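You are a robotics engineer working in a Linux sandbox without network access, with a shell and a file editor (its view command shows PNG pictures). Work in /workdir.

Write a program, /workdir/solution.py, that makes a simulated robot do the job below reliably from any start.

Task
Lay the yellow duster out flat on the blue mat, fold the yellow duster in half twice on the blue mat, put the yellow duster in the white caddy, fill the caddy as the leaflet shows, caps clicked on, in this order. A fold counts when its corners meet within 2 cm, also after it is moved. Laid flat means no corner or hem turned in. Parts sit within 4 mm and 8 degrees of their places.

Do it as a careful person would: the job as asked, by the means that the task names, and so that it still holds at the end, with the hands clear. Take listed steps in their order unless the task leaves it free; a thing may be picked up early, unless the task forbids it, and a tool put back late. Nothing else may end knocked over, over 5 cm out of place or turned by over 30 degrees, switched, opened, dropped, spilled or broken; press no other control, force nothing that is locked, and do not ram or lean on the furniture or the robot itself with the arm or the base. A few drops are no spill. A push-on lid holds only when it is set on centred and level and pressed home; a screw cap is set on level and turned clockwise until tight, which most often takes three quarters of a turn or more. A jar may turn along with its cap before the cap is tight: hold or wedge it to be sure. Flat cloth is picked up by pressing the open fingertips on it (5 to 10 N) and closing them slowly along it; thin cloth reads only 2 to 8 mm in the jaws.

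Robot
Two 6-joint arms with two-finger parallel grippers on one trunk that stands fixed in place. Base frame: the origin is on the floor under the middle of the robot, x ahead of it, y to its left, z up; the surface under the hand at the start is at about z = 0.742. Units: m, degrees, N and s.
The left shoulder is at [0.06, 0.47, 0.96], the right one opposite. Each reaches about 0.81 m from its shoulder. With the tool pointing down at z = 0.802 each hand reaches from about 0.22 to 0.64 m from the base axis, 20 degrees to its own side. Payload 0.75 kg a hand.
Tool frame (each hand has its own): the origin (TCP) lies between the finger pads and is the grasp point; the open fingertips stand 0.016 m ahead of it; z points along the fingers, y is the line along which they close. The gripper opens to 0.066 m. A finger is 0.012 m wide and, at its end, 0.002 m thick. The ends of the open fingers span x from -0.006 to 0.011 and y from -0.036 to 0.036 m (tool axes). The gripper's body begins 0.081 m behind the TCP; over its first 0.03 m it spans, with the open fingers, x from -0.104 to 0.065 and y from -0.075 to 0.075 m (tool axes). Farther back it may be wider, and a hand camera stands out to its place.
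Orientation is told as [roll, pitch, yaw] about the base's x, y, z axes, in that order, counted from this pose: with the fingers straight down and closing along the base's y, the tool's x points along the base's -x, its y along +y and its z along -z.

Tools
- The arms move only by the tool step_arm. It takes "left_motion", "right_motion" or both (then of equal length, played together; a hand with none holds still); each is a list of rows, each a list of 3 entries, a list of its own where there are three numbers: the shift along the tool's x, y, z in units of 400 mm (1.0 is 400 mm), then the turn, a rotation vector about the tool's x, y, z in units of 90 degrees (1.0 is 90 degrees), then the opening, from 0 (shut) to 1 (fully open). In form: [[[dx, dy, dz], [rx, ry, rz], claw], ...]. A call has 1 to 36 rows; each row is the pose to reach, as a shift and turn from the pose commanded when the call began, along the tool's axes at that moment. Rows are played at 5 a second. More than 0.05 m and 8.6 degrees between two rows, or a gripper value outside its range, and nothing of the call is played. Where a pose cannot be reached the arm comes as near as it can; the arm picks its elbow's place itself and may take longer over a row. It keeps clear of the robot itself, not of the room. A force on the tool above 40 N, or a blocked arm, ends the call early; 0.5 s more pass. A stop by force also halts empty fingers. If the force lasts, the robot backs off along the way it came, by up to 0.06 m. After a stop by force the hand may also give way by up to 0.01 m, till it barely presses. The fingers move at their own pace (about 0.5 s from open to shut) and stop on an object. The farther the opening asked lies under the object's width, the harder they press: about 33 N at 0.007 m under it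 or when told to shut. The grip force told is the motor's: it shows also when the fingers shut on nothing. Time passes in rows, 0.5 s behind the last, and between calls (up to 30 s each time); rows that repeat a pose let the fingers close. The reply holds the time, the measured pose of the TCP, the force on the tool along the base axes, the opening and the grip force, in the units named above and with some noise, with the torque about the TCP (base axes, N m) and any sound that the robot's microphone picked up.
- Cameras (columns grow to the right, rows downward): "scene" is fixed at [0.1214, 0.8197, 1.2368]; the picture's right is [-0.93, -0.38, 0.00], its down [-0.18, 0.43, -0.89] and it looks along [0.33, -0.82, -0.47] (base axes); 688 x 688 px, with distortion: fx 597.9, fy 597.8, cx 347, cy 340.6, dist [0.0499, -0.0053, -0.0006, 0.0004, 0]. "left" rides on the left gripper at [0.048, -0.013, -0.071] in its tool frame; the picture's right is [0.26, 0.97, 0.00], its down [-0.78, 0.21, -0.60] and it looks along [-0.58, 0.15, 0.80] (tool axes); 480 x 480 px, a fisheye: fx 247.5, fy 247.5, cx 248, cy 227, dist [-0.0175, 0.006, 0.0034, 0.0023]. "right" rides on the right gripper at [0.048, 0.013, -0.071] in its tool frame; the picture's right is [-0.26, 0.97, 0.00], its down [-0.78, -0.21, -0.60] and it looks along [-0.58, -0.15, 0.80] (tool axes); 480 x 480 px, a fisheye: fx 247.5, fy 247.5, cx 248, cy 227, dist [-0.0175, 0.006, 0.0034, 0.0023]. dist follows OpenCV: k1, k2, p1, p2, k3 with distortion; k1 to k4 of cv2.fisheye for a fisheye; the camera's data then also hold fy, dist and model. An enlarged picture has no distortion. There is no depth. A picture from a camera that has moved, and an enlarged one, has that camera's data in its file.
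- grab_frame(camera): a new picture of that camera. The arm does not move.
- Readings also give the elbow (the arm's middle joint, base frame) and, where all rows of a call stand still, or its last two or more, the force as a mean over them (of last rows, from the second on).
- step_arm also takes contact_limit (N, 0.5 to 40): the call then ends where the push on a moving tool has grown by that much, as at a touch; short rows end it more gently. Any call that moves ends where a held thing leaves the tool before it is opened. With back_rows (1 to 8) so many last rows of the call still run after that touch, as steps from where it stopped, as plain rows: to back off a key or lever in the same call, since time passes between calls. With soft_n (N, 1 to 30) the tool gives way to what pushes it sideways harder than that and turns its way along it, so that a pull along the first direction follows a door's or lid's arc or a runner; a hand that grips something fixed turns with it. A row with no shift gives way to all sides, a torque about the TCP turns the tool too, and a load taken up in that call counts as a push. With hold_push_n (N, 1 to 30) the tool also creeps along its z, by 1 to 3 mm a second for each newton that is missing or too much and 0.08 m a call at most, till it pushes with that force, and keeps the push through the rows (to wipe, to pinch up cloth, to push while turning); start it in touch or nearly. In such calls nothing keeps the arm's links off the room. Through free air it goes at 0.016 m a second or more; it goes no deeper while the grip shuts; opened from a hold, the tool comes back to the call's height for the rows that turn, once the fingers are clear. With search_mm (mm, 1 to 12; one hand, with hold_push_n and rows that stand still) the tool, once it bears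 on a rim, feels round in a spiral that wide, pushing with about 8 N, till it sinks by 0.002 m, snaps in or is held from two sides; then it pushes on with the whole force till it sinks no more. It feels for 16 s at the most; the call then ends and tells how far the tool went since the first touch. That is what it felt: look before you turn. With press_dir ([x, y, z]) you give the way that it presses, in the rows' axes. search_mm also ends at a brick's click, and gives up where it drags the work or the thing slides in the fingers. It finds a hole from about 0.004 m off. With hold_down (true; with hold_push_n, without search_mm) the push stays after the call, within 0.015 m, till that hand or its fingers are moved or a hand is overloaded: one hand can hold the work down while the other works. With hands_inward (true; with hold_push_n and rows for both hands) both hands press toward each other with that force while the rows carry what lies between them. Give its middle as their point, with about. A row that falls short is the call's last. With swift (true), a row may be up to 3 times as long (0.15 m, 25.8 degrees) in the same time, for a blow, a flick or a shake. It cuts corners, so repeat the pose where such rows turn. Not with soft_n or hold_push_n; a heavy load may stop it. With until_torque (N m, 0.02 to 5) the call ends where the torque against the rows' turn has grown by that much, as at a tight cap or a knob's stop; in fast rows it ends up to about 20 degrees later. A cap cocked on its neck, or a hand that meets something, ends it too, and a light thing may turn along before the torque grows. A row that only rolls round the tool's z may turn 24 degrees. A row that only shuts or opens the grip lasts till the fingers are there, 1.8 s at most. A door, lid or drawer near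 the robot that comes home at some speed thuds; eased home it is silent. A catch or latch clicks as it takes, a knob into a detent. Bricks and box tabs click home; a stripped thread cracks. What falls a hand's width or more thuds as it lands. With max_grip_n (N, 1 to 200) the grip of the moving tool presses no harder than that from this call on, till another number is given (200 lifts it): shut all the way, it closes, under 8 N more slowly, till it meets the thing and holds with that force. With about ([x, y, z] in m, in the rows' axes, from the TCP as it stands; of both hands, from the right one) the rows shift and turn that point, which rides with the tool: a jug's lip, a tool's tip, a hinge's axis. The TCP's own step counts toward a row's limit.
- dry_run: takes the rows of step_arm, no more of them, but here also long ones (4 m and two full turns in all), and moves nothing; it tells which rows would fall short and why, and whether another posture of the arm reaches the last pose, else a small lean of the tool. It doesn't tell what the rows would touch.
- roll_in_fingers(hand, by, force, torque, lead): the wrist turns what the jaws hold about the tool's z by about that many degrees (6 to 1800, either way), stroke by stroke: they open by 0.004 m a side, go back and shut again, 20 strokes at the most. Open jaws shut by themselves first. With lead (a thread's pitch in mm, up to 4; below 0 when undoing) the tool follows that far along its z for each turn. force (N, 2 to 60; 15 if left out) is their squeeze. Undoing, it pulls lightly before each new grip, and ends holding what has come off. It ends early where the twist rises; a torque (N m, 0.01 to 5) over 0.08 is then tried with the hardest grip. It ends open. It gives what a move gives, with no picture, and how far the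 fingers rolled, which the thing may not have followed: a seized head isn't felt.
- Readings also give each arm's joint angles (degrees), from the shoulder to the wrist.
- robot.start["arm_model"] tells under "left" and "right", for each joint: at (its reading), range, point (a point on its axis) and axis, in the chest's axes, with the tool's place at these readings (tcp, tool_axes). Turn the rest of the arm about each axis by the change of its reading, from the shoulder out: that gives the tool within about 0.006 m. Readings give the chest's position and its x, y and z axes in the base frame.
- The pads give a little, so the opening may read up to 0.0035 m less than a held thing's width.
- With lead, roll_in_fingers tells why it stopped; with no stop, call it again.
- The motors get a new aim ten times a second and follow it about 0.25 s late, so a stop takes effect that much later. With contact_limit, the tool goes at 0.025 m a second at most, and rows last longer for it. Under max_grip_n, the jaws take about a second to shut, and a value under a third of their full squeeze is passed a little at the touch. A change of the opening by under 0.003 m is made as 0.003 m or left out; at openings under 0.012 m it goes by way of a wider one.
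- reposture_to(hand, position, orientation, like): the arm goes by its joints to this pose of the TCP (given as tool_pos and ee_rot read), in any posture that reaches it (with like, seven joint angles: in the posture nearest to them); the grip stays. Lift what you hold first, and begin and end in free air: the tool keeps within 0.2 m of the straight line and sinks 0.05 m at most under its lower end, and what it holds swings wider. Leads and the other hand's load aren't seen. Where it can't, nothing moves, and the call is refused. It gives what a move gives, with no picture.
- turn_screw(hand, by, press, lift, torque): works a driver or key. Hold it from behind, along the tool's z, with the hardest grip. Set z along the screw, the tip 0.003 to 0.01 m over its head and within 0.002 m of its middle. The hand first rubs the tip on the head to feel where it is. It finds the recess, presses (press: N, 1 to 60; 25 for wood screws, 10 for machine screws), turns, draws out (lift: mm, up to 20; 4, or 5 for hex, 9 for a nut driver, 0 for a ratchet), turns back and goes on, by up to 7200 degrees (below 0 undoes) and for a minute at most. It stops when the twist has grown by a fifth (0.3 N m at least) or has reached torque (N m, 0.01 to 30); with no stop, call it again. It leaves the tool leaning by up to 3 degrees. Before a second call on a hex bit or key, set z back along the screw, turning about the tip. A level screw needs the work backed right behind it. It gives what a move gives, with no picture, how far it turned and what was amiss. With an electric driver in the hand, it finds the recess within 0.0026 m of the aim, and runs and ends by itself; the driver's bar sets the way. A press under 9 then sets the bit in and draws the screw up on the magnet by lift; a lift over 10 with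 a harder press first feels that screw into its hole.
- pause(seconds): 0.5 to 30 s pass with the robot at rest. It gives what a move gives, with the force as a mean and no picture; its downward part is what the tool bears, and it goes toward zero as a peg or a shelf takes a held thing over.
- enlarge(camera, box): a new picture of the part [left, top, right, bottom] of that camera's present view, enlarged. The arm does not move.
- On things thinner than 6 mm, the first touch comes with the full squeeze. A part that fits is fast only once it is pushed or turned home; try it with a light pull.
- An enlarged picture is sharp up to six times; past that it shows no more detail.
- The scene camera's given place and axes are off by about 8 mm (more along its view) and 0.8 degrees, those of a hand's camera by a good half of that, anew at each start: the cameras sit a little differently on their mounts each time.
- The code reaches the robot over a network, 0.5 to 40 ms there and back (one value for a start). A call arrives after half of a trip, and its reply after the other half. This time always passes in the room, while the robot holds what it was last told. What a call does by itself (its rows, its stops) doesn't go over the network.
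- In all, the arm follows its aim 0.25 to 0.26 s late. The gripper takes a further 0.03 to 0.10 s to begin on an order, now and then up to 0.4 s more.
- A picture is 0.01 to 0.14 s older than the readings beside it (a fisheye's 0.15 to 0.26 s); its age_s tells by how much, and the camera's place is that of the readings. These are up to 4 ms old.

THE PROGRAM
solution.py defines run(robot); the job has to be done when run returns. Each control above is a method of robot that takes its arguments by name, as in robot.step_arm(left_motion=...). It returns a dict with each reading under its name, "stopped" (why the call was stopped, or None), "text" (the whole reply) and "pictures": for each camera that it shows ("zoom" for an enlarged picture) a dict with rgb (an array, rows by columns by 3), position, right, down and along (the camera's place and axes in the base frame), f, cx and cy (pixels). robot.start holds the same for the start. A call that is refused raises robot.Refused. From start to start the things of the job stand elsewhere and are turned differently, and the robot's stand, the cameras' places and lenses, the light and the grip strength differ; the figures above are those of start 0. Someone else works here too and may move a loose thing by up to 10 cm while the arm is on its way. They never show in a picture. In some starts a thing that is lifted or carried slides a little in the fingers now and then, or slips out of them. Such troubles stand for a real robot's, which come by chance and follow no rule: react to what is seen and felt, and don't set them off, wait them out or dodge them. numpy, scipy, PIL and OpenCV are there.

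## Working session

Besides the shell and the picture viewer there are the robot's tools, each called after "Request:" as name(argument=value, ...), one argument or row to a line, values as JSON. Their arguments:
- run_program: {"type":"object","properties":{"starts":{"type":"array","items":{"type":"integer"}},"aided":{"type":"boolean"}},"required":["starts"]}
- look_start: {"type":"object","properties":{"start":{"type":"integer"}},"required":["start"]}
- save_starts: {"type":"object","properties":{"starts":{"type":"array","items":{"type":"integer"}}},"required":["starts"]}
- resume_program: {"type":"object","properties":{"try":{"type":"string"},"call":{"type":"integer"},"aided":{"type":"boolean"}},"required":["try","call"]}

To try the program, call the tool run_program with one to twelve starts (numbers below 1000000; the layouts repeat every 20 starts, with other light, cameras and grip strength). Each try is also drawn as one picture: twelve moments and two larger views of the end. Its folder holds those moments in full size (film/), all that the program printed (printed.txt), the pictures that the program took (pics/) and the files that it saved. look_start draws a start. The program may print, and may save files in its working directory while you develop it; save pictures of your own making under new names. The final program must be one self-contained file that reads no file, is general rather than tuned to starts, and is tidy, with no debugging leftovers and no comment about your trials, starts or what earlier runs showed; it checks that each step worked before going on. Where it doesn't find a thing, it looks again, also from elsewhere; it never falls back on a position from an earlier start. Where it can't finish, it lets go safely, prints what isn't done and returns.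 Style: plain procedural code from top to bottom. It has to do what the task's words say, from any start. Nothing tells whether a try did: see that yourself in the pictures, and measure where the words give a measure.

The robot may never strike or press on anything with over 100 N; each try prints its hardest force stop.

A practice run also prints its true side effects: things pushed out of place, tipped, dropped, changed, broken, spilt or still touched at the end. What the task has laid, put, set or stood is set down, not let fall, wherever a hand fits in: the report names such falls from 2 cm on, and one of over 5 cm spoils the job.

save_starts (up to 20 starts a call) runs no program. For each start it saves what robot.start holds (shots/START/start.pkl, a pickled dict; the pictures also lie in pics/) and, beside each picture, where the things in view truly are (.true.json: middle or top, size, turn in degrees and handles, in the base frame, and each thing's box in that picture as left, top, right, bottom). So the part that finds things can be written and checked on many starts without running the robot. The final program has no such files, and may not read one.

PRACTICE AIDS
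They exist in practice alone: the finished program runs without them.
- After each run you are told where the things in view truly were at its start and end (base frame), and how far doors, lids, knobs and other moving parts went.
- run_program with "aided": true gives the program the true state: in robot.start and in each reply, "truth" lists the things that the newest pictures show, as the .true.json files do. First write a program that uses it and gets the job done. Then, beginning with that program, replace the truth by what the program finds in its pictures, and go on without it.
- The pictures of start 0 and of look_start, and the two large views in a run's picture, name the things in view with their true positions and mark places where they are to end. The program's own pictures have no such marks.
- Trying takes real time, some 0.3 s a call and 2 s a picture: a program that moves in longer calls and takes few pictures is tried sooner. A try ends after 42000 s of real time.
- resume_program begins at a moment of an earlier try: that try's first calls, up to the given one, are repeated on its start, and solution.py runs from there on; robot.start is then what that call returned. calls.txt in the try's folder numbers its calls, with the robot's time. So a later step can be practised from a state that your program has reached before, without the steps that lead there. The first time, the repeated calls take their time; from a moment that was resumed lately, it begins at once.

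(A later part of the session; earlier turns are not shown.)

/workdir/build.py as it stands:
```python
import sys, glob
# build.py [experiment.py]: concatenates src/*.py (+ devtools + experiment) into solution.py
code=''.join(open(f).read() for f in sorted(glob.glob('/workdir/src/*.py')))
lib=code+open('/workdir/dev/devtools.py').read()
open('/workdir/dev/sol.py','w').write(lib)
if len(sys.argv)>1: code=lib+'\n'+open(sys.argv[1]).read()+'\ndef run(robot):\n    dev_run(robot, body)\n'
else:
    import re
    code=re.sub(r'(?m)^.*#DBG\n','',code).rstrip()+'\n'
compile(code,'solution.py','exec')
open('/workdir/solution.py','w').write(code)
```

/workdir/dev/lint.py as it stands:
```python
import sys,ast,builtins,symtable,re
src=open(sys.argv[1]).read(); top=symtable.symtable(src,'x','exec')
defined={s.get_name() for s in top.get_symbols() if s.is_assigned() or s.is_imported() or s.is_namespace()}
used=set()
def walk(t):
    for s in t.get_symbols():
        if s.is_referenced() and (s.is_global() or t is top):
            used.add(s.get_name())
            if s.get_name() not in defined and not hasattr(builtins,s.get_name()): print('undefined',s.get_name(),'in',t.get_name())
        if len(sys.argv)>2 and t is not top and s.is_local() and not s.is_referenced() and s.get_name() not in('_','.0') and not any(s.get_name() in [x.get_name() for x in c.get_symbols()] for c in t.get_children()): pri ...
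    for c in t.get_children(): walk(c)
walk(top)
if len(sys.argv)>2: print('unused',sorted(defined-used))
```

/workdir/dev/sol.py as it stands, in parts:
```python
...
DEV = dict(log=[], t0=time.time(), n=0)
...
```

```bash
cd /workdir && for s in 5642 5652 5658 5665; do echo == $s; awk '/GAVEUP/{f=1} f' runs/064_start$s/dbg.txt | grep -E "GAVEUP|plan |stood|BACK|STOP|located|refit" | tail -14 | cut -c1-135; done; time python3 dev/smoke.py 064_start5645 10
```

```text
== 5642
[620 963s] plan right brush (np.float64(1.04), array([52.689, 30.   ,  0.011]), array([38.905, 30.   ,  0.011]))
[622 968s] refit brush 1 0.63 err [-4.1, -0.5, -2.0] tilt 0.0/0
[627 976s] located brush 0.3 0.99 err [1.9, -3.8, -2.0] tilt 0.0/0
[627 976s] plan right brush (np.float64(1.04), array([52.673, 30.   ,  0.011]), array([38.905, 30.   ,  0.011]))
[629 980s] refit brush 1 0.61 err [-3.7, 0.1, -2.0] tilt 0.0/0
[634 989s] located brush 0.3 0.99 err [1.9, -3.5, -2.0] tilt 0.0/0
[634 989s] plan right brush (np.float64(1.04), array([52.688, 30.   ,  0.011]), array([38.905, 30.   ,  0.011]))
[636 993s] refit brush 1 0.66 err [-3.6, -0.4, -2.0] tilt 0.0/0
[641 1001s] located brush 0.31 0.99 err [1.9, -3.7, -2.0] tilt 0.0/0
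[641 1001s] plan right brush (np.float64(1.04), array([52.679, 30.   ,  0.011]), array([38.905, 30.   ,  0.011]))
[643 1006s] refit brush 1 0.66 err [-3.5, -0.5, -2.0] tilt 0.0/0
[648 1014s] located brush 0.3 0.99 err [2.0, -3.7, -2.0] tilt 0.0/0
[648 1014s] plan right brush (np.float64(1.04), array([52.669, 30.   ,  0.011]), array([38.905, 30.   ,  0.011]))
[650 1019s] refit brush 1 0.64 err [-4.0, 0.1, -2.0] tilt 0.0/0
== 5652
[508 781s] plan left tube (np.float64(0.03), array([ 2.6  , 20.   ,  0.002]), array([0.395, 0.079, 0.742]))
[510 786s] refit tube 1 0.99 err [3.3, -0.7, 0.2] tilt 0.0/0
[514 796s] refit tube 1 0.99 err [3.6, -5.4, -0.9] tilt 9.7/0
[516 799s] stood [ 1.8  3.  -2.6]
[519 801s] refit tube 1 0.79 err [48.0, -31.9, 27.0] tilt 0.0/91
[519 801s] plan right tube (np.float64(0.18), array([58.64 , 25.   ,  0.002]), array([58.86 , 25.   ,  0.002]))
[521 806s] refit tube 1 0.5 err [48.0, -31.9, 27.0] tilt 0.0/91
[526 814s] located tube 0.07 0.32 err [34.9, -10.5, 27.0] tilt 0.0/91
[531 822s] located tube 0.11 0.95 err [25.1, -18.4, 27.0] tilt 0.0/91
[536 832s] located tube 0.2 0.44 err [21.0, -18.8, 27.0] tilt 0.0/91
[541 839s] located tube 0.04 0.71 err [-31.9, -594.4, 25.0] tilt 0.0/91
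[546 848s] located tube 0.15 0.98 err [64.1, 77.6, 27.0] tilt 0.0/91
[551 856s] located tube 0.08 0.41 err [-67.2, 207.6, 27.0] tilt 0.0/91
[556 864s] located tube 0.14 0.41 err [27.9, -4.6, 27.0] tilt 0.0/91
== 5658
[587 925s] plan right brush (np.float64(1.16), array([55.058, 35.   ,  0.011]), array([48.696, 35.   ,  0.011]))
[589 929s] refit brush 1 0.02 err [22.3, 19.2, -1.0] tilt 0.0/0
[594 937s] located brush 0.27 0.94 err [10.0, 23.2, -1.0] tilt 0.0/0
[594 937s] plan right brush (np.float64(1.16), array([55.067, 35.   ,  0.011]), array([48.696, 35.   ,  0.011]))
[596 941s] refit brush 1 0.02 err [21.3, 18.0, -1.0] tilt 0.0/0
[601 950s] located brush 0.26 0.91 err [10.9, 26.2, -1.0] tilt 0.0/0
[601 950s] plan right brush (np.float64(1.16), array([55.146, 35.   ,  0.011]), array([48.696, 35.   ,  0.011]))
[603 954s] refit brush 1 0.03 err [21.0, 18.8, -1.0] tilt 0.0/0
[608 962s] located brush 0.26 0.93 err [10.0, 23.2, -1.0] tilt 0.0/0
[608 962s] plan right brush (np.float64(1.16), array([55.066, 35.   ,  0.011]), array([48.696, 35.   ,  0.011]))
[610 967s] refit brush 1 0.03 err [19.5, 18.7, -1.0] tilt 0.0/0
[615 975s] located brush 0.26 0.91 err [10.9, 26.3, -1.0] tilt 0.0/0
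[615 975s] plan right brush (np.float64(1.16), array([55.151, 35.   ,  0.011]), array([48.696, 35.   ,  0.011]))
[617 979s] refit brush 1 0.02 err [21.7, 17.3, -1.0] tilt 0.0/0
== 5665
[706 1056s] plan right brush (np.float64(1.04), array([59.685, 25.   ,  0.011]), array([53.985, 25.   ,  0.011]))
[708 1060s] refit brush 1 0.85 err [-1.5, -30.5, 30.0] tilt 0.0/93
[719 1076s] located brush 0.52 0.97 err [6.8, -32.9, 30.0] tilt 0.0/93
[719 1076s] plan right brush (np.float64(1.04), array([59.689, 25.   ,  0.011]), array([53.985, 25.   ,  0.011]))
[721 1080s] refit brush 1 0.82 err [-2.1, -31.5, 30.0] tilt 0.0/93
[732 1096s] located brush 0.52 0.97 err [7.6, -33.5, 30.0] tilt 0.0/93
[732 1096s] plan right brush (np.float64(1.04), array([59.595, 25.   ,  0.011]), array([53.985, 25.   ,  0.011]))
[734 1101s] refit brush 1 0.85 err [-1.9, -30.0, 30.0] tilt 0.0/93
[743 1115s] located brush 0.52 0.96 err [7.1, -32.1, 30.0] tilt 0.0/93
[743 1115s] plan right brush (np.float64(1.04), array([59.696, 25.   ,  0.011]), array([53.985, 25.   ,  0.011]))
[745 1119s] refit brush 1 0.91 err [-1.4, -28.1, 30.0] tilt 0.0/93
[756 1135s] located brush 0.54 0.97 err [7.1, -32.7, 30.0] tilt 0.0/93
[756 1135s] plan right brush (np.float64(1.04), array([59.671, 25.   ,  0.011]), array([53.985, 25.   ,  0.011]))
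[758 1140s] refit brush 1 0.88 err [-0.9, -27.7, 30.0] tilt 0.0/93
the second fold was not made | None 0.007
the second fold was not made | the folds shifted as the duster was taken up 0.007
the second fold was not made | the folds shifted as the duster was taken up 0.007
the second fold was not made | None 0.007
None | None 0.007
the second fold was not made | the corners have parted in the tray 0.007
the second fold was not made | None 0.007
the second fold was not made | None 0.007
the four corners do not meet | None 0.007
the second fold was not made | the folds shifted as the duster was taken up 0.007
False True False
7
real	0m36.458s
user	0m36.134s
sys	0m0.564s
```

```bash
cd /workdir && python3 build.py && python3 dev/lint.py solution.py; cp -r src dev/src_067; cp solution.py dev/final_067.py; grep -c "dbg\|DEV" solution.py; ls runs | sed 's/.*start//' | sort -n | tail -1
```

```text
0
5679
```

Request:
run_program(
  starts=[5680,5681,5682,5683,5684,5685,5686,5687,5688,5689,5698,5694],
)

```text
start 5680: the program ran to its end; ended at 1238 s after 811 calls; force stops 0; side effects: none; picture: runs/067_start5680/film.png
truly, at the start (base frame, m): yellow duster middle [0.327, 0.369, 0.758], its own corners [[0.385, 0.414, 0.741], [0.435, 0.328, 0.741], [0.224, 0.361, 0.745], [0.305, 0.459, 0.746]], 26% lying open; blue mat top [0.466, 0.01, 0.742], turned -90.0 degrees; white caddy top [0.419, -0.325, 0.745], turned -90.0 degrees; screen mist bottle middle [0.575, 0.375, 0.79], turned 123.0 degrees; swab tube middle [0.727, 0.25, 0.781], turned -96.0 degrees; lens brush middle [0.638, 0.394, 0.783], turned -24.0 degrees; air blower middle [0.509, 0.355, 0.797], turned -179.0 degrees; bottle cap middle [0.666, 0.273, 0.755], turned -170.0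 degrees; tube cap middle [0.523, 0.292, 0.747], turned -34.0 degrees; white caddy middle [0.456, -0.325, 0.755], turned -90.0 degrees
truly, at the end (base frame, m): yellow duster middle [0.414, -0.332, 0.749], its own corners [[0.339, -0.256, 0.755], [0.34, -0.264, 0.746], [0.337, -0.257, 0.749], [0.336, -0.256, 0.752]], 27% lying open; blue mat top [0.466, 0.01, 0.742], turned -90.0 degrees; white caddy top [0.419, -0.326, 0.745], turned -90.0 degrees; screen mist bottle middle [0.567, -0.248, 0.795], turned 59.0 degrees; swab tube middle [0.567, -0.296, 0.786], turned -160.0 degrees; lens brush middle [0.567, -0.341, 0.788], turned -82.0 degrees; air blower middle [0.567, -0.399, 0.802], turned 104.0 degrees; bottle cap middle [0.567, -0.248, 0.836], turned 129.0 degrees; tube cap middle [0.567, -0.296, 0.825], turned -78.0 degrees; green plug middle [0.312, -0.52, 0.745], turned -90.0 degrees; white caddy middle [0.456, -0.326, 0.755], turned -90.0 degrees; orange plug middle [0.315, -0.565, 0.744], turned -90.0 degrees; green lead middle [0.446, -0.52, 0.742]; orange lead middle [0.446, -0.565, 0.742]; yellow plug middle [0.314, -0.61, 0.745], turned -90.0 degrees; yellow lead middle [0.446, -0.61, 0.742]
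Beginning anew after 330 s: the four corners do not meet.
Beginning anew after 579 s: the four corners do not meet.
The folded duster and the kit are in the caddy.

start 5681: the program ran to its end; ended at 752 s after 512 calls; force stops 0; side effects: none; picture: runs/067_start5681/film.png
truly, at the start (base frame, m): yellow duster middle [0.426, 0.451, 0.761], its own corners [[0.469, 0.486, 0.741], [0.521, 0.429, 0.743], [0.393, 0.472, 0.794], [0.363, 0.538, 0.742]], 19% lying open; blue mat top [0.566, 0.11, 0.742], turned -90.0 degrees; white caddy top [0.519, -0.225, 0.745], turned -90.0 degrees; screen mist bottle middle [0.572, 0.397, 0.79], turned 58.0 degrees; swab tube middle [0.649, 0.429, 0.781], turned -156.0 degrees; lens brush middle [0.647, 0.492, 0.783], turned -173.0 degrees; air blower middle [0.758, 0.528, 0.797], turned -164.0 degrees; bottle cap middle [0.671, 0.367, 0.755], turned 152.0 degrees; tube cap middle [0.742, 0.429, 0.747], turned -61.0 degrees; white caddy middle [0.556, -0.225, 0.755], turned -90.0 degrees
truly, at the end (base frame, m): yellow duster middle [0.516, -0.228, 0.75], its own corners [[0.44, -0.152, 0.75], [0.448, -0.149, 0.752], [0.439, -0.161, 0.746], [0.437, -0.155, 0.749]], 26% lying open; blue mat top [0.566, 0.11, 0.742], turned -90.0 degrees; white caddy top [0.522, -0.224, 0.745], turned -89.0 degrees; screen mist bottle middle [0.668, -0.144, 0.795], turned -11.0 degrees; swab tube middle [0.669, -0.193, 0.786], turned 122.0 degrees; lens brush middle [0.669, -0.239, 0.788], turned 117.0 degrees; air blower middle [0.669, -0.295, 0.802], turned 105.0 degrees; bottle cap middle [0.668, -0.144, 0.836], turned 100.0 degrees; tube cap middle [0.669, -0.193, 0.825], turned -93.0 degrees; green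 plug middle [0.412, -0.42, 0.745], turned -90.0 degrees; orange plug middle [0.414, -0.465, 0.744], turned -90.0 degrees; yellow plug middle [0.414, -0.51, 0.745], turned -90.0 degrees; green lead middle [0.546, -0.421, 0.742]; orange lead middle [0.546, -0.465, 0.742]; yellow lead middle [0.546, -0.51, 0.742]; white caddy middle [0.559, -0.224, 0.755], turned -89.0 degrees
The folded duster and the kit are in the caddy.

start 5682: the program ran to its end; ended at 801 s after 526 calls; force stops 0; side effects: none; picture: runs/067_start5682/film.png
truly, at the start (base frame, m): yellow duster middle [0.333, 0.437, 0.762], its own corners [[0.374, 0.48, 0.741], [0.429, 0.407, 0.744], [0.313, 0.464, 0.794], [0.295, 0.524, 0.741]], 19% lying open; blue mat top [0.466, 0.11, 0.742], turned -90.0 degrees; white caddy top [0.419, -0.225, 0.745], turned -90.0 degrees; screen mist bottle middle [0.646, 0.475, 0.79], turned 6.0 degrees; swab tube middle [0.575, 0.372, 0.781], turned 16.0 degrees; lens brush middle [0.633, 0.334, 0.783], turned 28.0 degrees; air blower middle [0.488, 0.477, 0.797], turned 88.0 degrees; bottle cap middle [0.544, 0.458, 0.755], turned -107.0 degrees; tube cap middle [0.505, 0.374, 0.747], turned -125.0 degrees; white caddy middle [0.456, -0.225, 0.755], turned -90.0 degrees
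truly, at the end (base frame, m): yellow duster middle [0.419, -0.22, 0.751], its own corners [[0.352, -0.144, 0.748], [0.343, -0.14, 0.746], [0.343, -0.144, 0.761], [0.362, -0.149, 0.746]], 27% lying open; blue mat top [0.466, 0.11, 0.742], turned -90.0 degrees; white caddy top [0.424, -0.224, 0.745], turned -90.0 degrees; screen mist bottle middle [0.571, -0.146, 0.795], turned -68.0 degrees; swab tube middle [0.571, -0.195, 0.786], turned -18.0 degrees; lens brush middle [0.571, -0.24, 0.788], turned -26.0 degrees; air blower middle [0.57, -0.297, 0.802], turned 3.0 degrees; bottle cap middle [0.571, -0.146, 0.836], turned 173.0 degrees; tube cap middle [0.571, -0.195, 0.825], turned 165.0 degrees; green plug middle [0.312, -0.42, 0.745], turned -90.0 degrees; orange plug middle [0.314, -0.465, 0.744], turned -90.0 degrees; yellow plug middle [0.314, -0.51, 0.745], turned -90.0 degrees; green lead middle [0.446, -0.421, 0.742]; orange lead middle [0.446, -0.465, 0.742]; yellow lead middle [0.446, -0.51, 0.742]; white caddy middle [0.461, -0.224, 0.755], turned -90.0 degrees
The folded duster and the kit are in the caddy.

start 5683: the program ran to its end; ended at 649 s after 469 calls; force stops 0; side effects: none; picture: runs/067_start5683/film.png
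truly, at the start (base frame, m): yellow duster middle [0.422, 0.28, 0.762], its own corners [[0.469, 0.311, 0.741], [0.525, 0.252, 0.741], [0.406, 0.3, 0.795], [0.402, 0.372, 0.741]], 20% lying open; blue mat top [0.566, -0.04, 0.742], turned -90.0 degrees; white caddy top [0.519, -0.375, 0.745], turned -90.0 degrees; screen mist bottle middle [0.756, 0.314, 0.79], turned -126.0 degrees; swab tube middle [0.642, 0.286, 0.781], turned -137.0 degrees; lens brush middle [0.555, 0.211, 0.783], turned -132.0 degrees; air blower middle [0.572, 0.415, 0.797], turned -18.0 degrees; bottle cap middle [0.634, 0.339, 0.755], turned -23.0 degrees; tube cap middle [0.559, 0.297, 0.747], turned -67.0 degrees
truly, at the end (base frame, m): yellow duster middle [0.518, -0.38, 0.75], its own corners [[0.441, -0.304, 0.756], [0.454, -0.308, 0.746], [0.453, -0.305, 0.747], [0.441, -0.301, 0.747]], 27% lying open; blue mat top [0.566, -0.04, 0.742], turned -90.0 degrees; white caddy top [0.518, -0.377, 0.745], turned -91.0 degrees; screen mist bottle middle [0.666, -0.302, 0.795], turned 144.0 degrees; swab tube middle [0.666, -0.35, 0.786], turned -160.0 degrees; lens brush middle [0.665, -0.396, 0.788], turned -160.0 degrees; air blower middle [0.664, -0.452, 0.802], turned -88.0 degrees; bottle cap middle [0.666, -0.302, 0.836], turned -74.0 degrees; tube cap middle [0.666, -0.35, 0.825], turned -114.0 degrees; green plug middle [0.412, -0.57, 0.745], turned -90.0 degrees; white caddy middle [0.555, -0.378, 0.755], turned -91.0 degrees; orange plug middle [0.415, -0.615, 0.744], turned -90.0 degrees; yellow plug middle [0.414, -0.66, 0.745], turned -90.0 degrees; green lead middle [0.546, -0.57, 0.742]; orange lead middle [0.546, -0.615, 0.742]
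The folded duster and the kit are in the caddy.

start 5684: the program ran to its end; ended at 646 s after 459 calls; force stops 0; side effects: none; picture: runs/067_start5684/film.png
truly, at the start (base frame, m): yellow duster middle [0.377, 0.344, 0.763], its own corners [[0.417, 0.397, 0.741], [0.472, 0.322, 0.741], [0.353, 0.367, 0.794], [0.338, 0.428, 0.741]], 18% lying open; blue mat top [0.516, 0.01, 0.742], turned -90.0 degrees; white caddy top [0.469, -0.325, 0.745], turned -90.0 degrees; screen mist bottle middle [0.608, 0.275, 0.79], turned 16.0 degrees; swab tube middle [0.449, 0.261, 0.781], turned 13.0 degrees; lens brush middle [0.52, 0.33, 0.783], turned -29.0 degrees; air blower middle [0.712, 0.345, 0.797], turned 56.0 degrees; bottle cap middle [0.636, 0.366, 0.755], turned 69.0 degrees; tube cap middle [0.582, 0.41, 0.747], turned -145.0 degrees
truly, at the end (base frame, m): yellow duster middle [0.465, -0.331, 0.749], its own corners [[0.386, -0.255, 0.75], [0.396, -0.253, 0.751], [0.385, -0.266, 0.746], [0.384, -0.259, 0.75]], 26% lying open; blue mat top [0.516, 0.01, 0.742], turned -90.0 degrees; white caddy top [0.467, -0.327, 0.745], turned -90.0 degrees; screen mist bottle middle [0.614, -0.248, 0.795], turned -40.0 degrees; swab tube middle [0.615, -0.298, 0.786], turned -22.0 degrees; lens brush middle [0.615, -0.343, 0.788], turned -80.0 degrees; air blower middle [0.615, -0.4, 0.802], turned 17.0 degrees; bottle cap middle [0.614, -0.248, 0.836], turned 9.0 degrees; tube cap middle [0.615, -0.298, 0.825], turned 159.0 degrees; green plug middle [0.362, -0.52, 0.745], turned -90.0 degrees; orange plug middle [0.364, -0.565, 0.744], turned -90.0 degrees; white caddy middle [0.504, -0.327, 0.755], turned -90.0 degrees; yellow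 plug middle [0.364, -0.61, 0.745], turned -90.0 degrees; green lead middle [0.496, -0.521, 0.742]; orange lead middle [0.496, -0.565, 0.742]; yellow lead middle [0.496, -0.61, 0.742]
The folded duster and the kit are in the caddy.

start 5685: the program ran to its end; ended at 3845 s after 2411 calls; force stops 1, the hardest at 40 N; side effects: none; picture: runs/067_start5685/film.png
truly, at the start (base frame, m): yellow duster middle [0.328, 0.459, 0.761], its own corners [[0.379, 0.502, 0.741], [0.421, 0.413, 0.741], [0.307, 0.471, 0.794], [0.296, 0.557, 0.741]], 21% lying open; blue mat top [0.466, 0.11, 0.742], turned -90.0 degrees; white caddy top [0.419, -0.225, 0.745], turned -90.0 degrees; screen mist bottle middle [0.716, 0.377, 0.79], turned 71.0 degrees; swab tube middle [0.51, 0.458, 0.781], turned 168.0 degrees; lens brush middle [0.666, 0.54, 0.783], turned -177.0 degrees; air blower middle [0.586, 0.384, 0.797], turned 1.0 degrees; bottle cap middle [0.57, 0.474, 0.755], turned -104.0 degrees; tube cap middle [0.454, 0.386, 0.747], turned -93.0 degrees; white caddy middle [0.456, -0.225, 0.755], turned -90.0 degrees
truly, at the end (base frame, m): yellow duster middle [0.411, -0.234, 0.749], its own corners [[0.332, -0.171, 0.746], [0.34, -0.159, 0.759], [0.33, -0.161, 0.752], [0.33, -0.162, 0.749]], 26% lying open; blue mat top [0.466, 0.11, 0.742], turned -90.0 degrees; white caddy top [0.416, -0.228, 0.745], turned -90.0 degrees; screen mist bottle middle [0.565, -0.15, 0.795], turned 4.0 degrees; swab tube middle [0.564, -0.199, 0.786], turned 112.0 degrees; lens brush middle [0.563, -0.244, 0.788], turned 109.0 degrees; air blower middle [0.562, -0.301, 0.802], turned -64.0 degrees; bottle cap middle [0.565, -0.15, 0.836], turned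 178.0 degrees; tube cap middle [0.564, -0.199, 0.825], turned -140.0 degrees; green plug middle [0.312, -0.42, 0.745], turned -90.0 degrees; orange plug middle [0.314, -0.465, 0.744], turned -90.0 degrees; yellow plug middle [0.314, -0.51, 0.745], turned -90.0 degrees; green lead middle [0.446, -0.421, 0.742]; orange lead middle [0.446, -0.465, 0.742]; yellow lead middle [0.446, -0.51, 0.742]; white caddy middle [0.453, -0.228, 0.755], turned -90.0 degrees
Beginning anew after 291 s: the four corners do not meet.
Beginning anew after 766 s: the four corners do not meet.
Beginning anew after 1032 s: the second fold was not made.
Beginning anew after 1310 s: the corners have parted in the tray.
Beginning anew after 1740 s: the four corners do not meet.
Beginning anew after 2236 s: the second fold was not made.
Beginning anew after 2461 s: the second fold is uneven (183 by 165 mm).
Beginning anew after 2777 s: the corners have parted in the tray.
Beginning anew after 3140 s: the second fold was not made.
Beginning anew after 3272 s: the second fold was not made.
The folded duster and the kit are in the caddy.

start 5686: the program ran to its end; ended at 1135 s after 757 calls; force stops 0; side effects: none; picture: runs/067_start5686/film.png
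truly, at the start (base frame, m): yellow duster middle [0.377, 0.298, 0.763], its own corners [[0.417, 0.361, 0.741], [0.469, 0.269, 0.741], [0.351, 0.322, 0.791], [0.288, 0.343, 0.741]], 20% lying open; blue mat top [0.516, -0.04, 0.742], turned -90.0 degrees; white caddy top [0.469, -0.375, 0.745], turned -90.0 degrees; screen mist bottle middle [0.701, 0.258, 0.79], turned -175.0 degrees; swab tube middle [0.556, 0.229, 0.781], turned -33.0 degrees; lens brush middle [0.522, 0.295, 0.783], turned -158.0 degrees; air blower middle [0.624, 0.234, 0.797], turned -145.0 degrees; bottle cap middle [0.701, 0.357, 0.755], turned 58.0 degrees; tube cap middle [0.592, 0.299, 0.747], turned -160.0 degrees
truly, at the end (base frame, m): yellow duster middle [0.464, -0.383, 0.749], its own corners [[0.387, -0.305, 0.746], [0.386, -0.304, 0.747], [0.389, -0.312, 0.758], [0.391, -0.319, 0.746]], 27% lying open; blue mat top [0.516, -0.04, 0.742], turned -90.0 degrees; white caddy top [0.468, -0.376, 0.745], turned -90.0 degrees; screen mist bottle middle [0.616, -0.299, 0.795], turned 119.0 degrees; swab tube middle [0.616, -0.348, 0.786], turned -59.0 degrees; lens brush middle [0.614, -0.393, 0.788], turned 150.0 degrees; air blower middle [0.614, -0.45, 0.802], turned 167.0 degrees; bottle cap middle [0.616, -0.299, 0.836], turned -24.0 degrees; tube cap middle [0.616, -0.348, 0.825], turned 148.0 degrees; green plug middle [0.362, -0.57, 0.745], turned -90.0 degrees; white caddy middle [0.505, -0.376, 0.755], turned -90.0 degrees; orange plug middle [0.364, -0.615, 0.744], turned -90.0 degrees; green lead middle [0.496, -0.571, 0.742]; yellow plug middle [0.364, -0.66, 0.745], turned -90.0 degrees; orange lead middle [0.496, -0.615, 0.742]; yellow lead middle [0.496, -0.66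, 0.742]
Beginning anew after 267 s: the second fold was not made.
Beginning anew after 500 s: the four corners do not meet.
The folded duster and the kit are in the caddy.

start 5687: the program ran to its end; ended at 2583 s after 1638 calls; force stops 0; side effects: none; picture: runs/067_start5687/film.png
truly, at the start (base frame, m): yellow duster middle [0.335, 0.326, 0.76], its own corners [[0.4, 0.357, 0.741], [0.457, 0.298, 0.75], [0.268, 0.33, 0.741], [0.336, 0.38, 0.754]], 25% lying open; blue mat top [0.466, 0.01, 0.742], turned -90.0 degrees; white caddy top [0.419, -0.325, 0.745], turned -90.0 degrees; screen mist bottle middle [0.484, 0.277, 0.79], turned 171.0 degrees; swab tube middle [0.519, 0.389, 0.781], turned -162.0 degrees; lens brush middle [0.679, 0.234, 0.783], turned -170.0 degrees; air blower middle [0.573, 0.282, 0.797], turned -75.0 degrees; bottle cap middle [0.709, 0.373, 0.755], turned -32.0 degrees; tube cap middle [0.576, 0.376, 0.747], turned -62.0 degrees; white caddy middle [0.456, -0.325, 0.755], turned -90.0 degrees
truly, at the end (base frame, m): yellow duster middle [0.423, -0.334, 0.75], its own corners [[0.353, -0.266, 0.749], [0.339, -0.258, 0.746], [0.341, -0.259, 0.754], [0.356, -0.265, 0.746]], 27% lying open; blue mat top [0.466, 0.01, 0.742], turned -90.0 degrees; white caddy top [0.424, -0.326, 0.745], turned -90.0 degrees; screen mist bottle middle [0.571, -0.247, 0.795], turned 105.0 degrees; swab tube middle [0.571, -0.296, 0.786], turned 146.0 degrees; lens brush middle [0.572, -0.341, 0.788], turned -174.0 degrees; air blower middle [0.573, -0.397, 0.802], turned -144.0 degrees; bottle cap middle [0.571, -0.247, 0.836], turned -97.0 degrees; tube cap middle [0.571, -0.296, 0.825], turned -120.0 degrees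; green plug middle [0.312, -0.52, 0.745], turned -90.0 degrees; orange plug middle [0.314, -0.565, 0.744], turned -90.0 degrees; white caddy middle [0.461, -0.326, 0.755], turned -90.0 degrees; green lead middle [0.446, -0.521, 0.742]; yellow plug middle [0.314, -0.61, 0.745], turned -90.0 degrees; orange lead middle [0.446, -0.565, 0.742]; yellow lead middle [0.446, -0.61, 0.742]
Beginning anew after 264 s: the four corners do not meet.
Beginning anew after 635 s: the four corners do not meet.
Beginning anew after 1781 s: the four corners do not meet.
The folded duster and the kit are in the caddy.

start 5688: the program ran to its end; ended at 713 s after 500 calls; force stops 0; side effects: none; picture: runs/067_start5688/film.png
truly, at the start (base frame, m): yellow duster middle [0.329, 0.267, 0.76], its own corners [[0.38, 0.299, 0.741], [0.428, 0.242, 0.743], [0.284, 0.29, 0.787], [0.293, 0.365, 0.741]], 20% lying open; blue mat top [0.466, -0.09, 0.742], turned -90.0 degrees; white caddy top [0.419, -0.425, 0.745], turned -90.0 degrees; screen mist bottle middle [0.674, 0.309, 0.79], turned 121.0 degrees; swab tube middle [0.469, 0.2, 0.781], turned 88.0 degrees; lens brush middle [0.621, 0.323, 0.783], turned -102.0 degrees; air blower middle [0.605, 0.249, 0.797], turned 89.0 degrees; bottle cap middle [0.714, 0.254, 0.755], turned -151.0 degrees; tube cap middle [0.583, 0.164, 0.747], turned -101.0 degrees; white caddy middle [0.456, -0.425, 0.755], turned -90.0 degrees
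truly, at the end (base frame, m): yellow duster middle [0.407, -0.439, 0.749], its own corners [[0.335, -0.366, 0.747], [0.322, -0.369, 0.746], [0.321, -0.374, 0.759], [0.334, -0.369, 0.746]], 27% lying open; blue mat top [0.466, -0.09, 0.742], turned -90.0 degrees; white caddy top [0.417, -0.427, 0.745], turned -91.0 degrees; screen mist bottle middle [0.564, -0.351, 0.795], turned 27.0 degrees; swab tube middle [0.565, -0.4, 0.786], turned 66.0 degrees; lens brush middle [0.564, -0.445, 0.788], turned -141.0 degrees; air blower middle [0.562, -0.501, 0.802], turned 28.0 degrees; bottle cap middle [0.564, -0.351, 0.836], turned 138.0 degrees; tube cap middle [0.565, -0.4, 0.825], turned -120.0 degrees; white caddy middle [0.454, -0.428, 0.755], turned -91.0 degrees; green plug middle [0.312, -0.62, 0.745], turned -90.0 degrees; green lead middle [0.446, -0.621, 0.742]; orange plug middle [0.314, -0.665, 0.744], turned -90.0 degrees; orange lead middle [0.446, -0.665, 0.742]; yellow plug middle [0.314, -0.71, 0.745], turned -90.0 degrees
The folded duster and the kit are in the caddy.

start 5689: the program ran to its end; ended at 573 s after 395 calls; force stops 0; side effects: none; picture: runs/067_start5689/film.png
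truly, at the start (base frame, m): yellow duster middle [0.384, 0.365, 0.762], its own corners [[0.45, 0.443, 0.742], [0.481, 0.326, 0.741], [0.329, 0.384, 0.778], [0.327, 0.454, 0.741]], 21% lying open; blue mat top [0.516, 0.01, 0.742], turned -90.0 degrees; white caddy top [0.469, -0.325, 0.745], turned -90.0 degrees; screen mist bottle middle [0.621, 0.29, 0.79], turned 157.0 degrees; swab tube middle [0.716, 0.288, 0.781], turned 123.0 degrees; lens brush middle [0.511, 0.352, 0.783], turned 109.0 degrees; air blower middle [0.696, 0.417, 0.797], turned 129.0 degrees; bottle cap middle [0.605, 0.409, 0.755], turned 113.0 degrees; tube cap middle [0.543, 0.305, 0.747], turned -71.0 degrees
truly, at the end (base frame, m): yellow duster middle [0.469, -0.332, 0.749], its own corners [[0.4, -0.252, 0.747], [0.399, -0.251, 0.749], [0.398, -0.251, 0.756], [0.401, -0.258, 0.746]], 26% lying open; blue mat top [0.516, 0.01, 0.742], turned -90.0 degrees; white caddy top [0.469, -0.325, 0.745], turned -90.0 degrees; screen mist bottle middle [0.616, -0.247, 0.795], turned 101.0 degrees; swab tube middle [0.616, -0.297, 0.786], turned 92.0 degrees; lens brush middle [0.503, 0.306, 0.75], turned 167.0 degrees; air blower middle [0.696, 0.417, 0.797], turned 129.0 degrees; bottle cap middle [0.605, 0.409, 0.755], turned 113.0 degrees; tube cap middle [0.543, 0.305, 0.747], turned -71.0 degrees; green plug middle [0.362, -0.52, 0.745], turned -90.0 degrees; orange plug middle [0.365, -0.565, 0.744], turned -90.0 degrees; white caddy middle [0.506, -0.325, 0.755], turned -90.0 degrees; green lead middle [0.496, -0.52, 0.742]; yellow plug middle [0.364, -0.61, 0.745], turned -90.0 degrees; orange lead middle [0.496, -0.565, 0.742]; yellow lead middle [0.496, -0.61, 0.742]
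Stopped: the brush is not in its place. Not in place: brush, blower, bottle cap, tube cap.

start 5698: the program ran to its end; ended at 736 s after 522 calls; force stops 0; side effects: none; picture: runs/067_start5698/film.png
truly, at the start (base frame, m): yellow duster middle [0.383, 0.427, 0.762], its own corners [[0.428, 0.474, 0.741], [0.484, 0.411, 0.749], [0.354, 0.445, 0.794], [0.36, 0.485, 0.741]], 19% lying open; blue mat top [0.516, 0.06, 0.742], turned -90.0 degrees; white caddy top [0.469, -0.275, 0.745], turned -90.0 degrees; screen mist bottle middle [0.712, 0.445, 0.79], turned -162.0 degrees; swab tube middle [0.558, 0.332, 0.781], turned 174.0 degrees; lens brush middle [0.601, 0.416, 0.783], turned 165.0 degrees; air blower middle [0.519, 0.178, 0.799], turned 40.0 degrees; bottle cap middle [0.625, 0.319, 0.755], turned -180.0 degrees; tube cap middle [0.758, 0.378, 0.747], turned 131.0 degrees; white caddy middle [0.506, -0.275, 0.755], turned -90.0 degrees
truly, at the end (base frame, m): yellow duster middle [0.462, -0.28, 0.75], its own corners [[0.385, -0.216, 0.747], [0.375, -0.21, 0.747], [0.374, -0.217, 0.757], [0.391, -0.216, 0.746]], 26% lying open; blue mat top [0.516, 0.06, 0.742], turned -90.0 degrees; white caddy top [0.469, -0.276, 0.745], turned -90.0 degrees; screen mist bottle middle [0.616, -0.198, 0.795], turned 126.0 degrees; swab tube middle [0.617, -0.247, 0.786], turned 130.0 degrees; lens brush middle [0.616, -0.292, 0.788], turned 119.0 degrees; air blower middle [0.617, -0.349, 0.802], turned -8.0 degrees; bottle cap middle [0.616, -0.198, 0.836], turned 123.0 degrees; tube cap middle [0.617, -0.247, 0.825], turned 65.0 degrees; green plug middle [0.362, -0.47, 0.745], turned -90.0 degrees; orange plug middle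 [0.364, -0.515, 0.744], turned -90.0 degrees; yellow plug middle [0.364, -0.56, 0.745], turned -90.0 degrees; green lead middle [0.496, -0.471, 0.742]; orange lead middle [0.496, -0.515, 0.742]; white caddy middle [0.506, -0.276, 0.755], turned -90.0 degrees; yellow lead middle [0.496, -0.56, 0.742]
The folded duster and the kit are in the caddy.

start 5694: the program ran to its end; ended at 657 s after 444 calls; force stops 0; side effects: none; picture: runs/067_start5694/film.png
truly, at the start (base frame, m): yellow duster middle [0.344, 0.231, 0.762], its own corners [[0.392, 0.272, 0.741], [0.441, 0.188, 0.741], [0.317, 0.243, 0.795], [0.328, 0.332, 0.741]], 21% lying open; blue mat top [0.466, -0.09, 0.742], turned -90.0 degrees; white caddy top [0.419, -0.425, 0.745], turned -90.0 degrees; screen mist bottle middle [0.552, 0.344, 0.79], turned -71.0 degrees; swab tube middle [0.777, 0.229, 0.781], turned 135.0 degrees; lens brush middle [0.6, 0.192, 0.783], turned -119.0 degrees; air blower middle [0.486, 0.246, 0.797], turned -171.0 degrees; bottle cap middle [0.696, 0.239, 0.755], turned -151.0 degrees; tube cap middle [0.609, 0.275, 0.747], turned -159.0 degrees
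truly, at the end (base frame, m): yellow duster middle [0.419, -0.431, 0.749], its own corners [[0.352, -0.352, 0.747], [0.344, -0.352, 0.748], [0.344, -0.353, 0.758], [0.355, -0.354, 0.746]], 27% lying open; blue mat top [0.466, -0.09, 0.742], turned -90.0 degrees; white caddy top [0.422, -0.426, 0.745], turned -90.0 degrees; screen mist bottle middle [0.57, -0.348, 0.795], turned -157.0 degrees; swab tube middle [0.57, -0.397, 0.786], turned 121.0 degrees; lens brush middle [0.569, -0.442, 0.788], turned -180.0 degrees; air blower middle [0.568, -0.498, 0.802], turned 134.0 degrees; bottle cap middle [0.57, -0.348, 0.836], turned 162.0 degrees; tube cap middle [0.57, -0.397, 0.825], turned 173.0 degrees; white caddy middle [0.459, -0.426, 0.755], turned -90.0 degrees; green plug middle [0.312, -0.62, 0.745], turned -90.0 degrees; green lead middle [0.446, -0.62, 0.742]; orange plug middle [0.315, -0.665, 0.744], turned -90.0 degrees; orange lead middle [0.446, -0.665, 0.742]; yellow plug middle [0.314, -0.71, 0.745], turned -90.0 degrees
The folded duster and the kit are in the caddy.
```

```bash
cd /workdir; ls; ls runs | tail -15; wc -l src/*.py solution.py
```

```text
build.py
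dev
mont.py
peeks.py
pics
runs
shots
snaps.py
solution.py
src
start0
v
066_start5671
066_start5674
066_start5677
067_start5680
067_start5681
067_start5682
067_start5683
067_start5684
067_start5685
067_start5686
067_start5687
067_start5688
067_start5689
067_start5694
067_start5698
    31 src/a_head.py
   162 src/b_kin.py
   202 src/c_motion.py
   145 src/d_camera.py
   147 src/e_calib.py
   102 src/f_clear.py
   218 src/g_clothsee.py
   283 src/h_clothdo.py
   192 src/i_unfold.py
   431 src/j_fold.py
   299 src/k_partsee.py
   511 src/l_partdo.py
    33 src/m_main.py
  2687 solution.py
  5443 total
```

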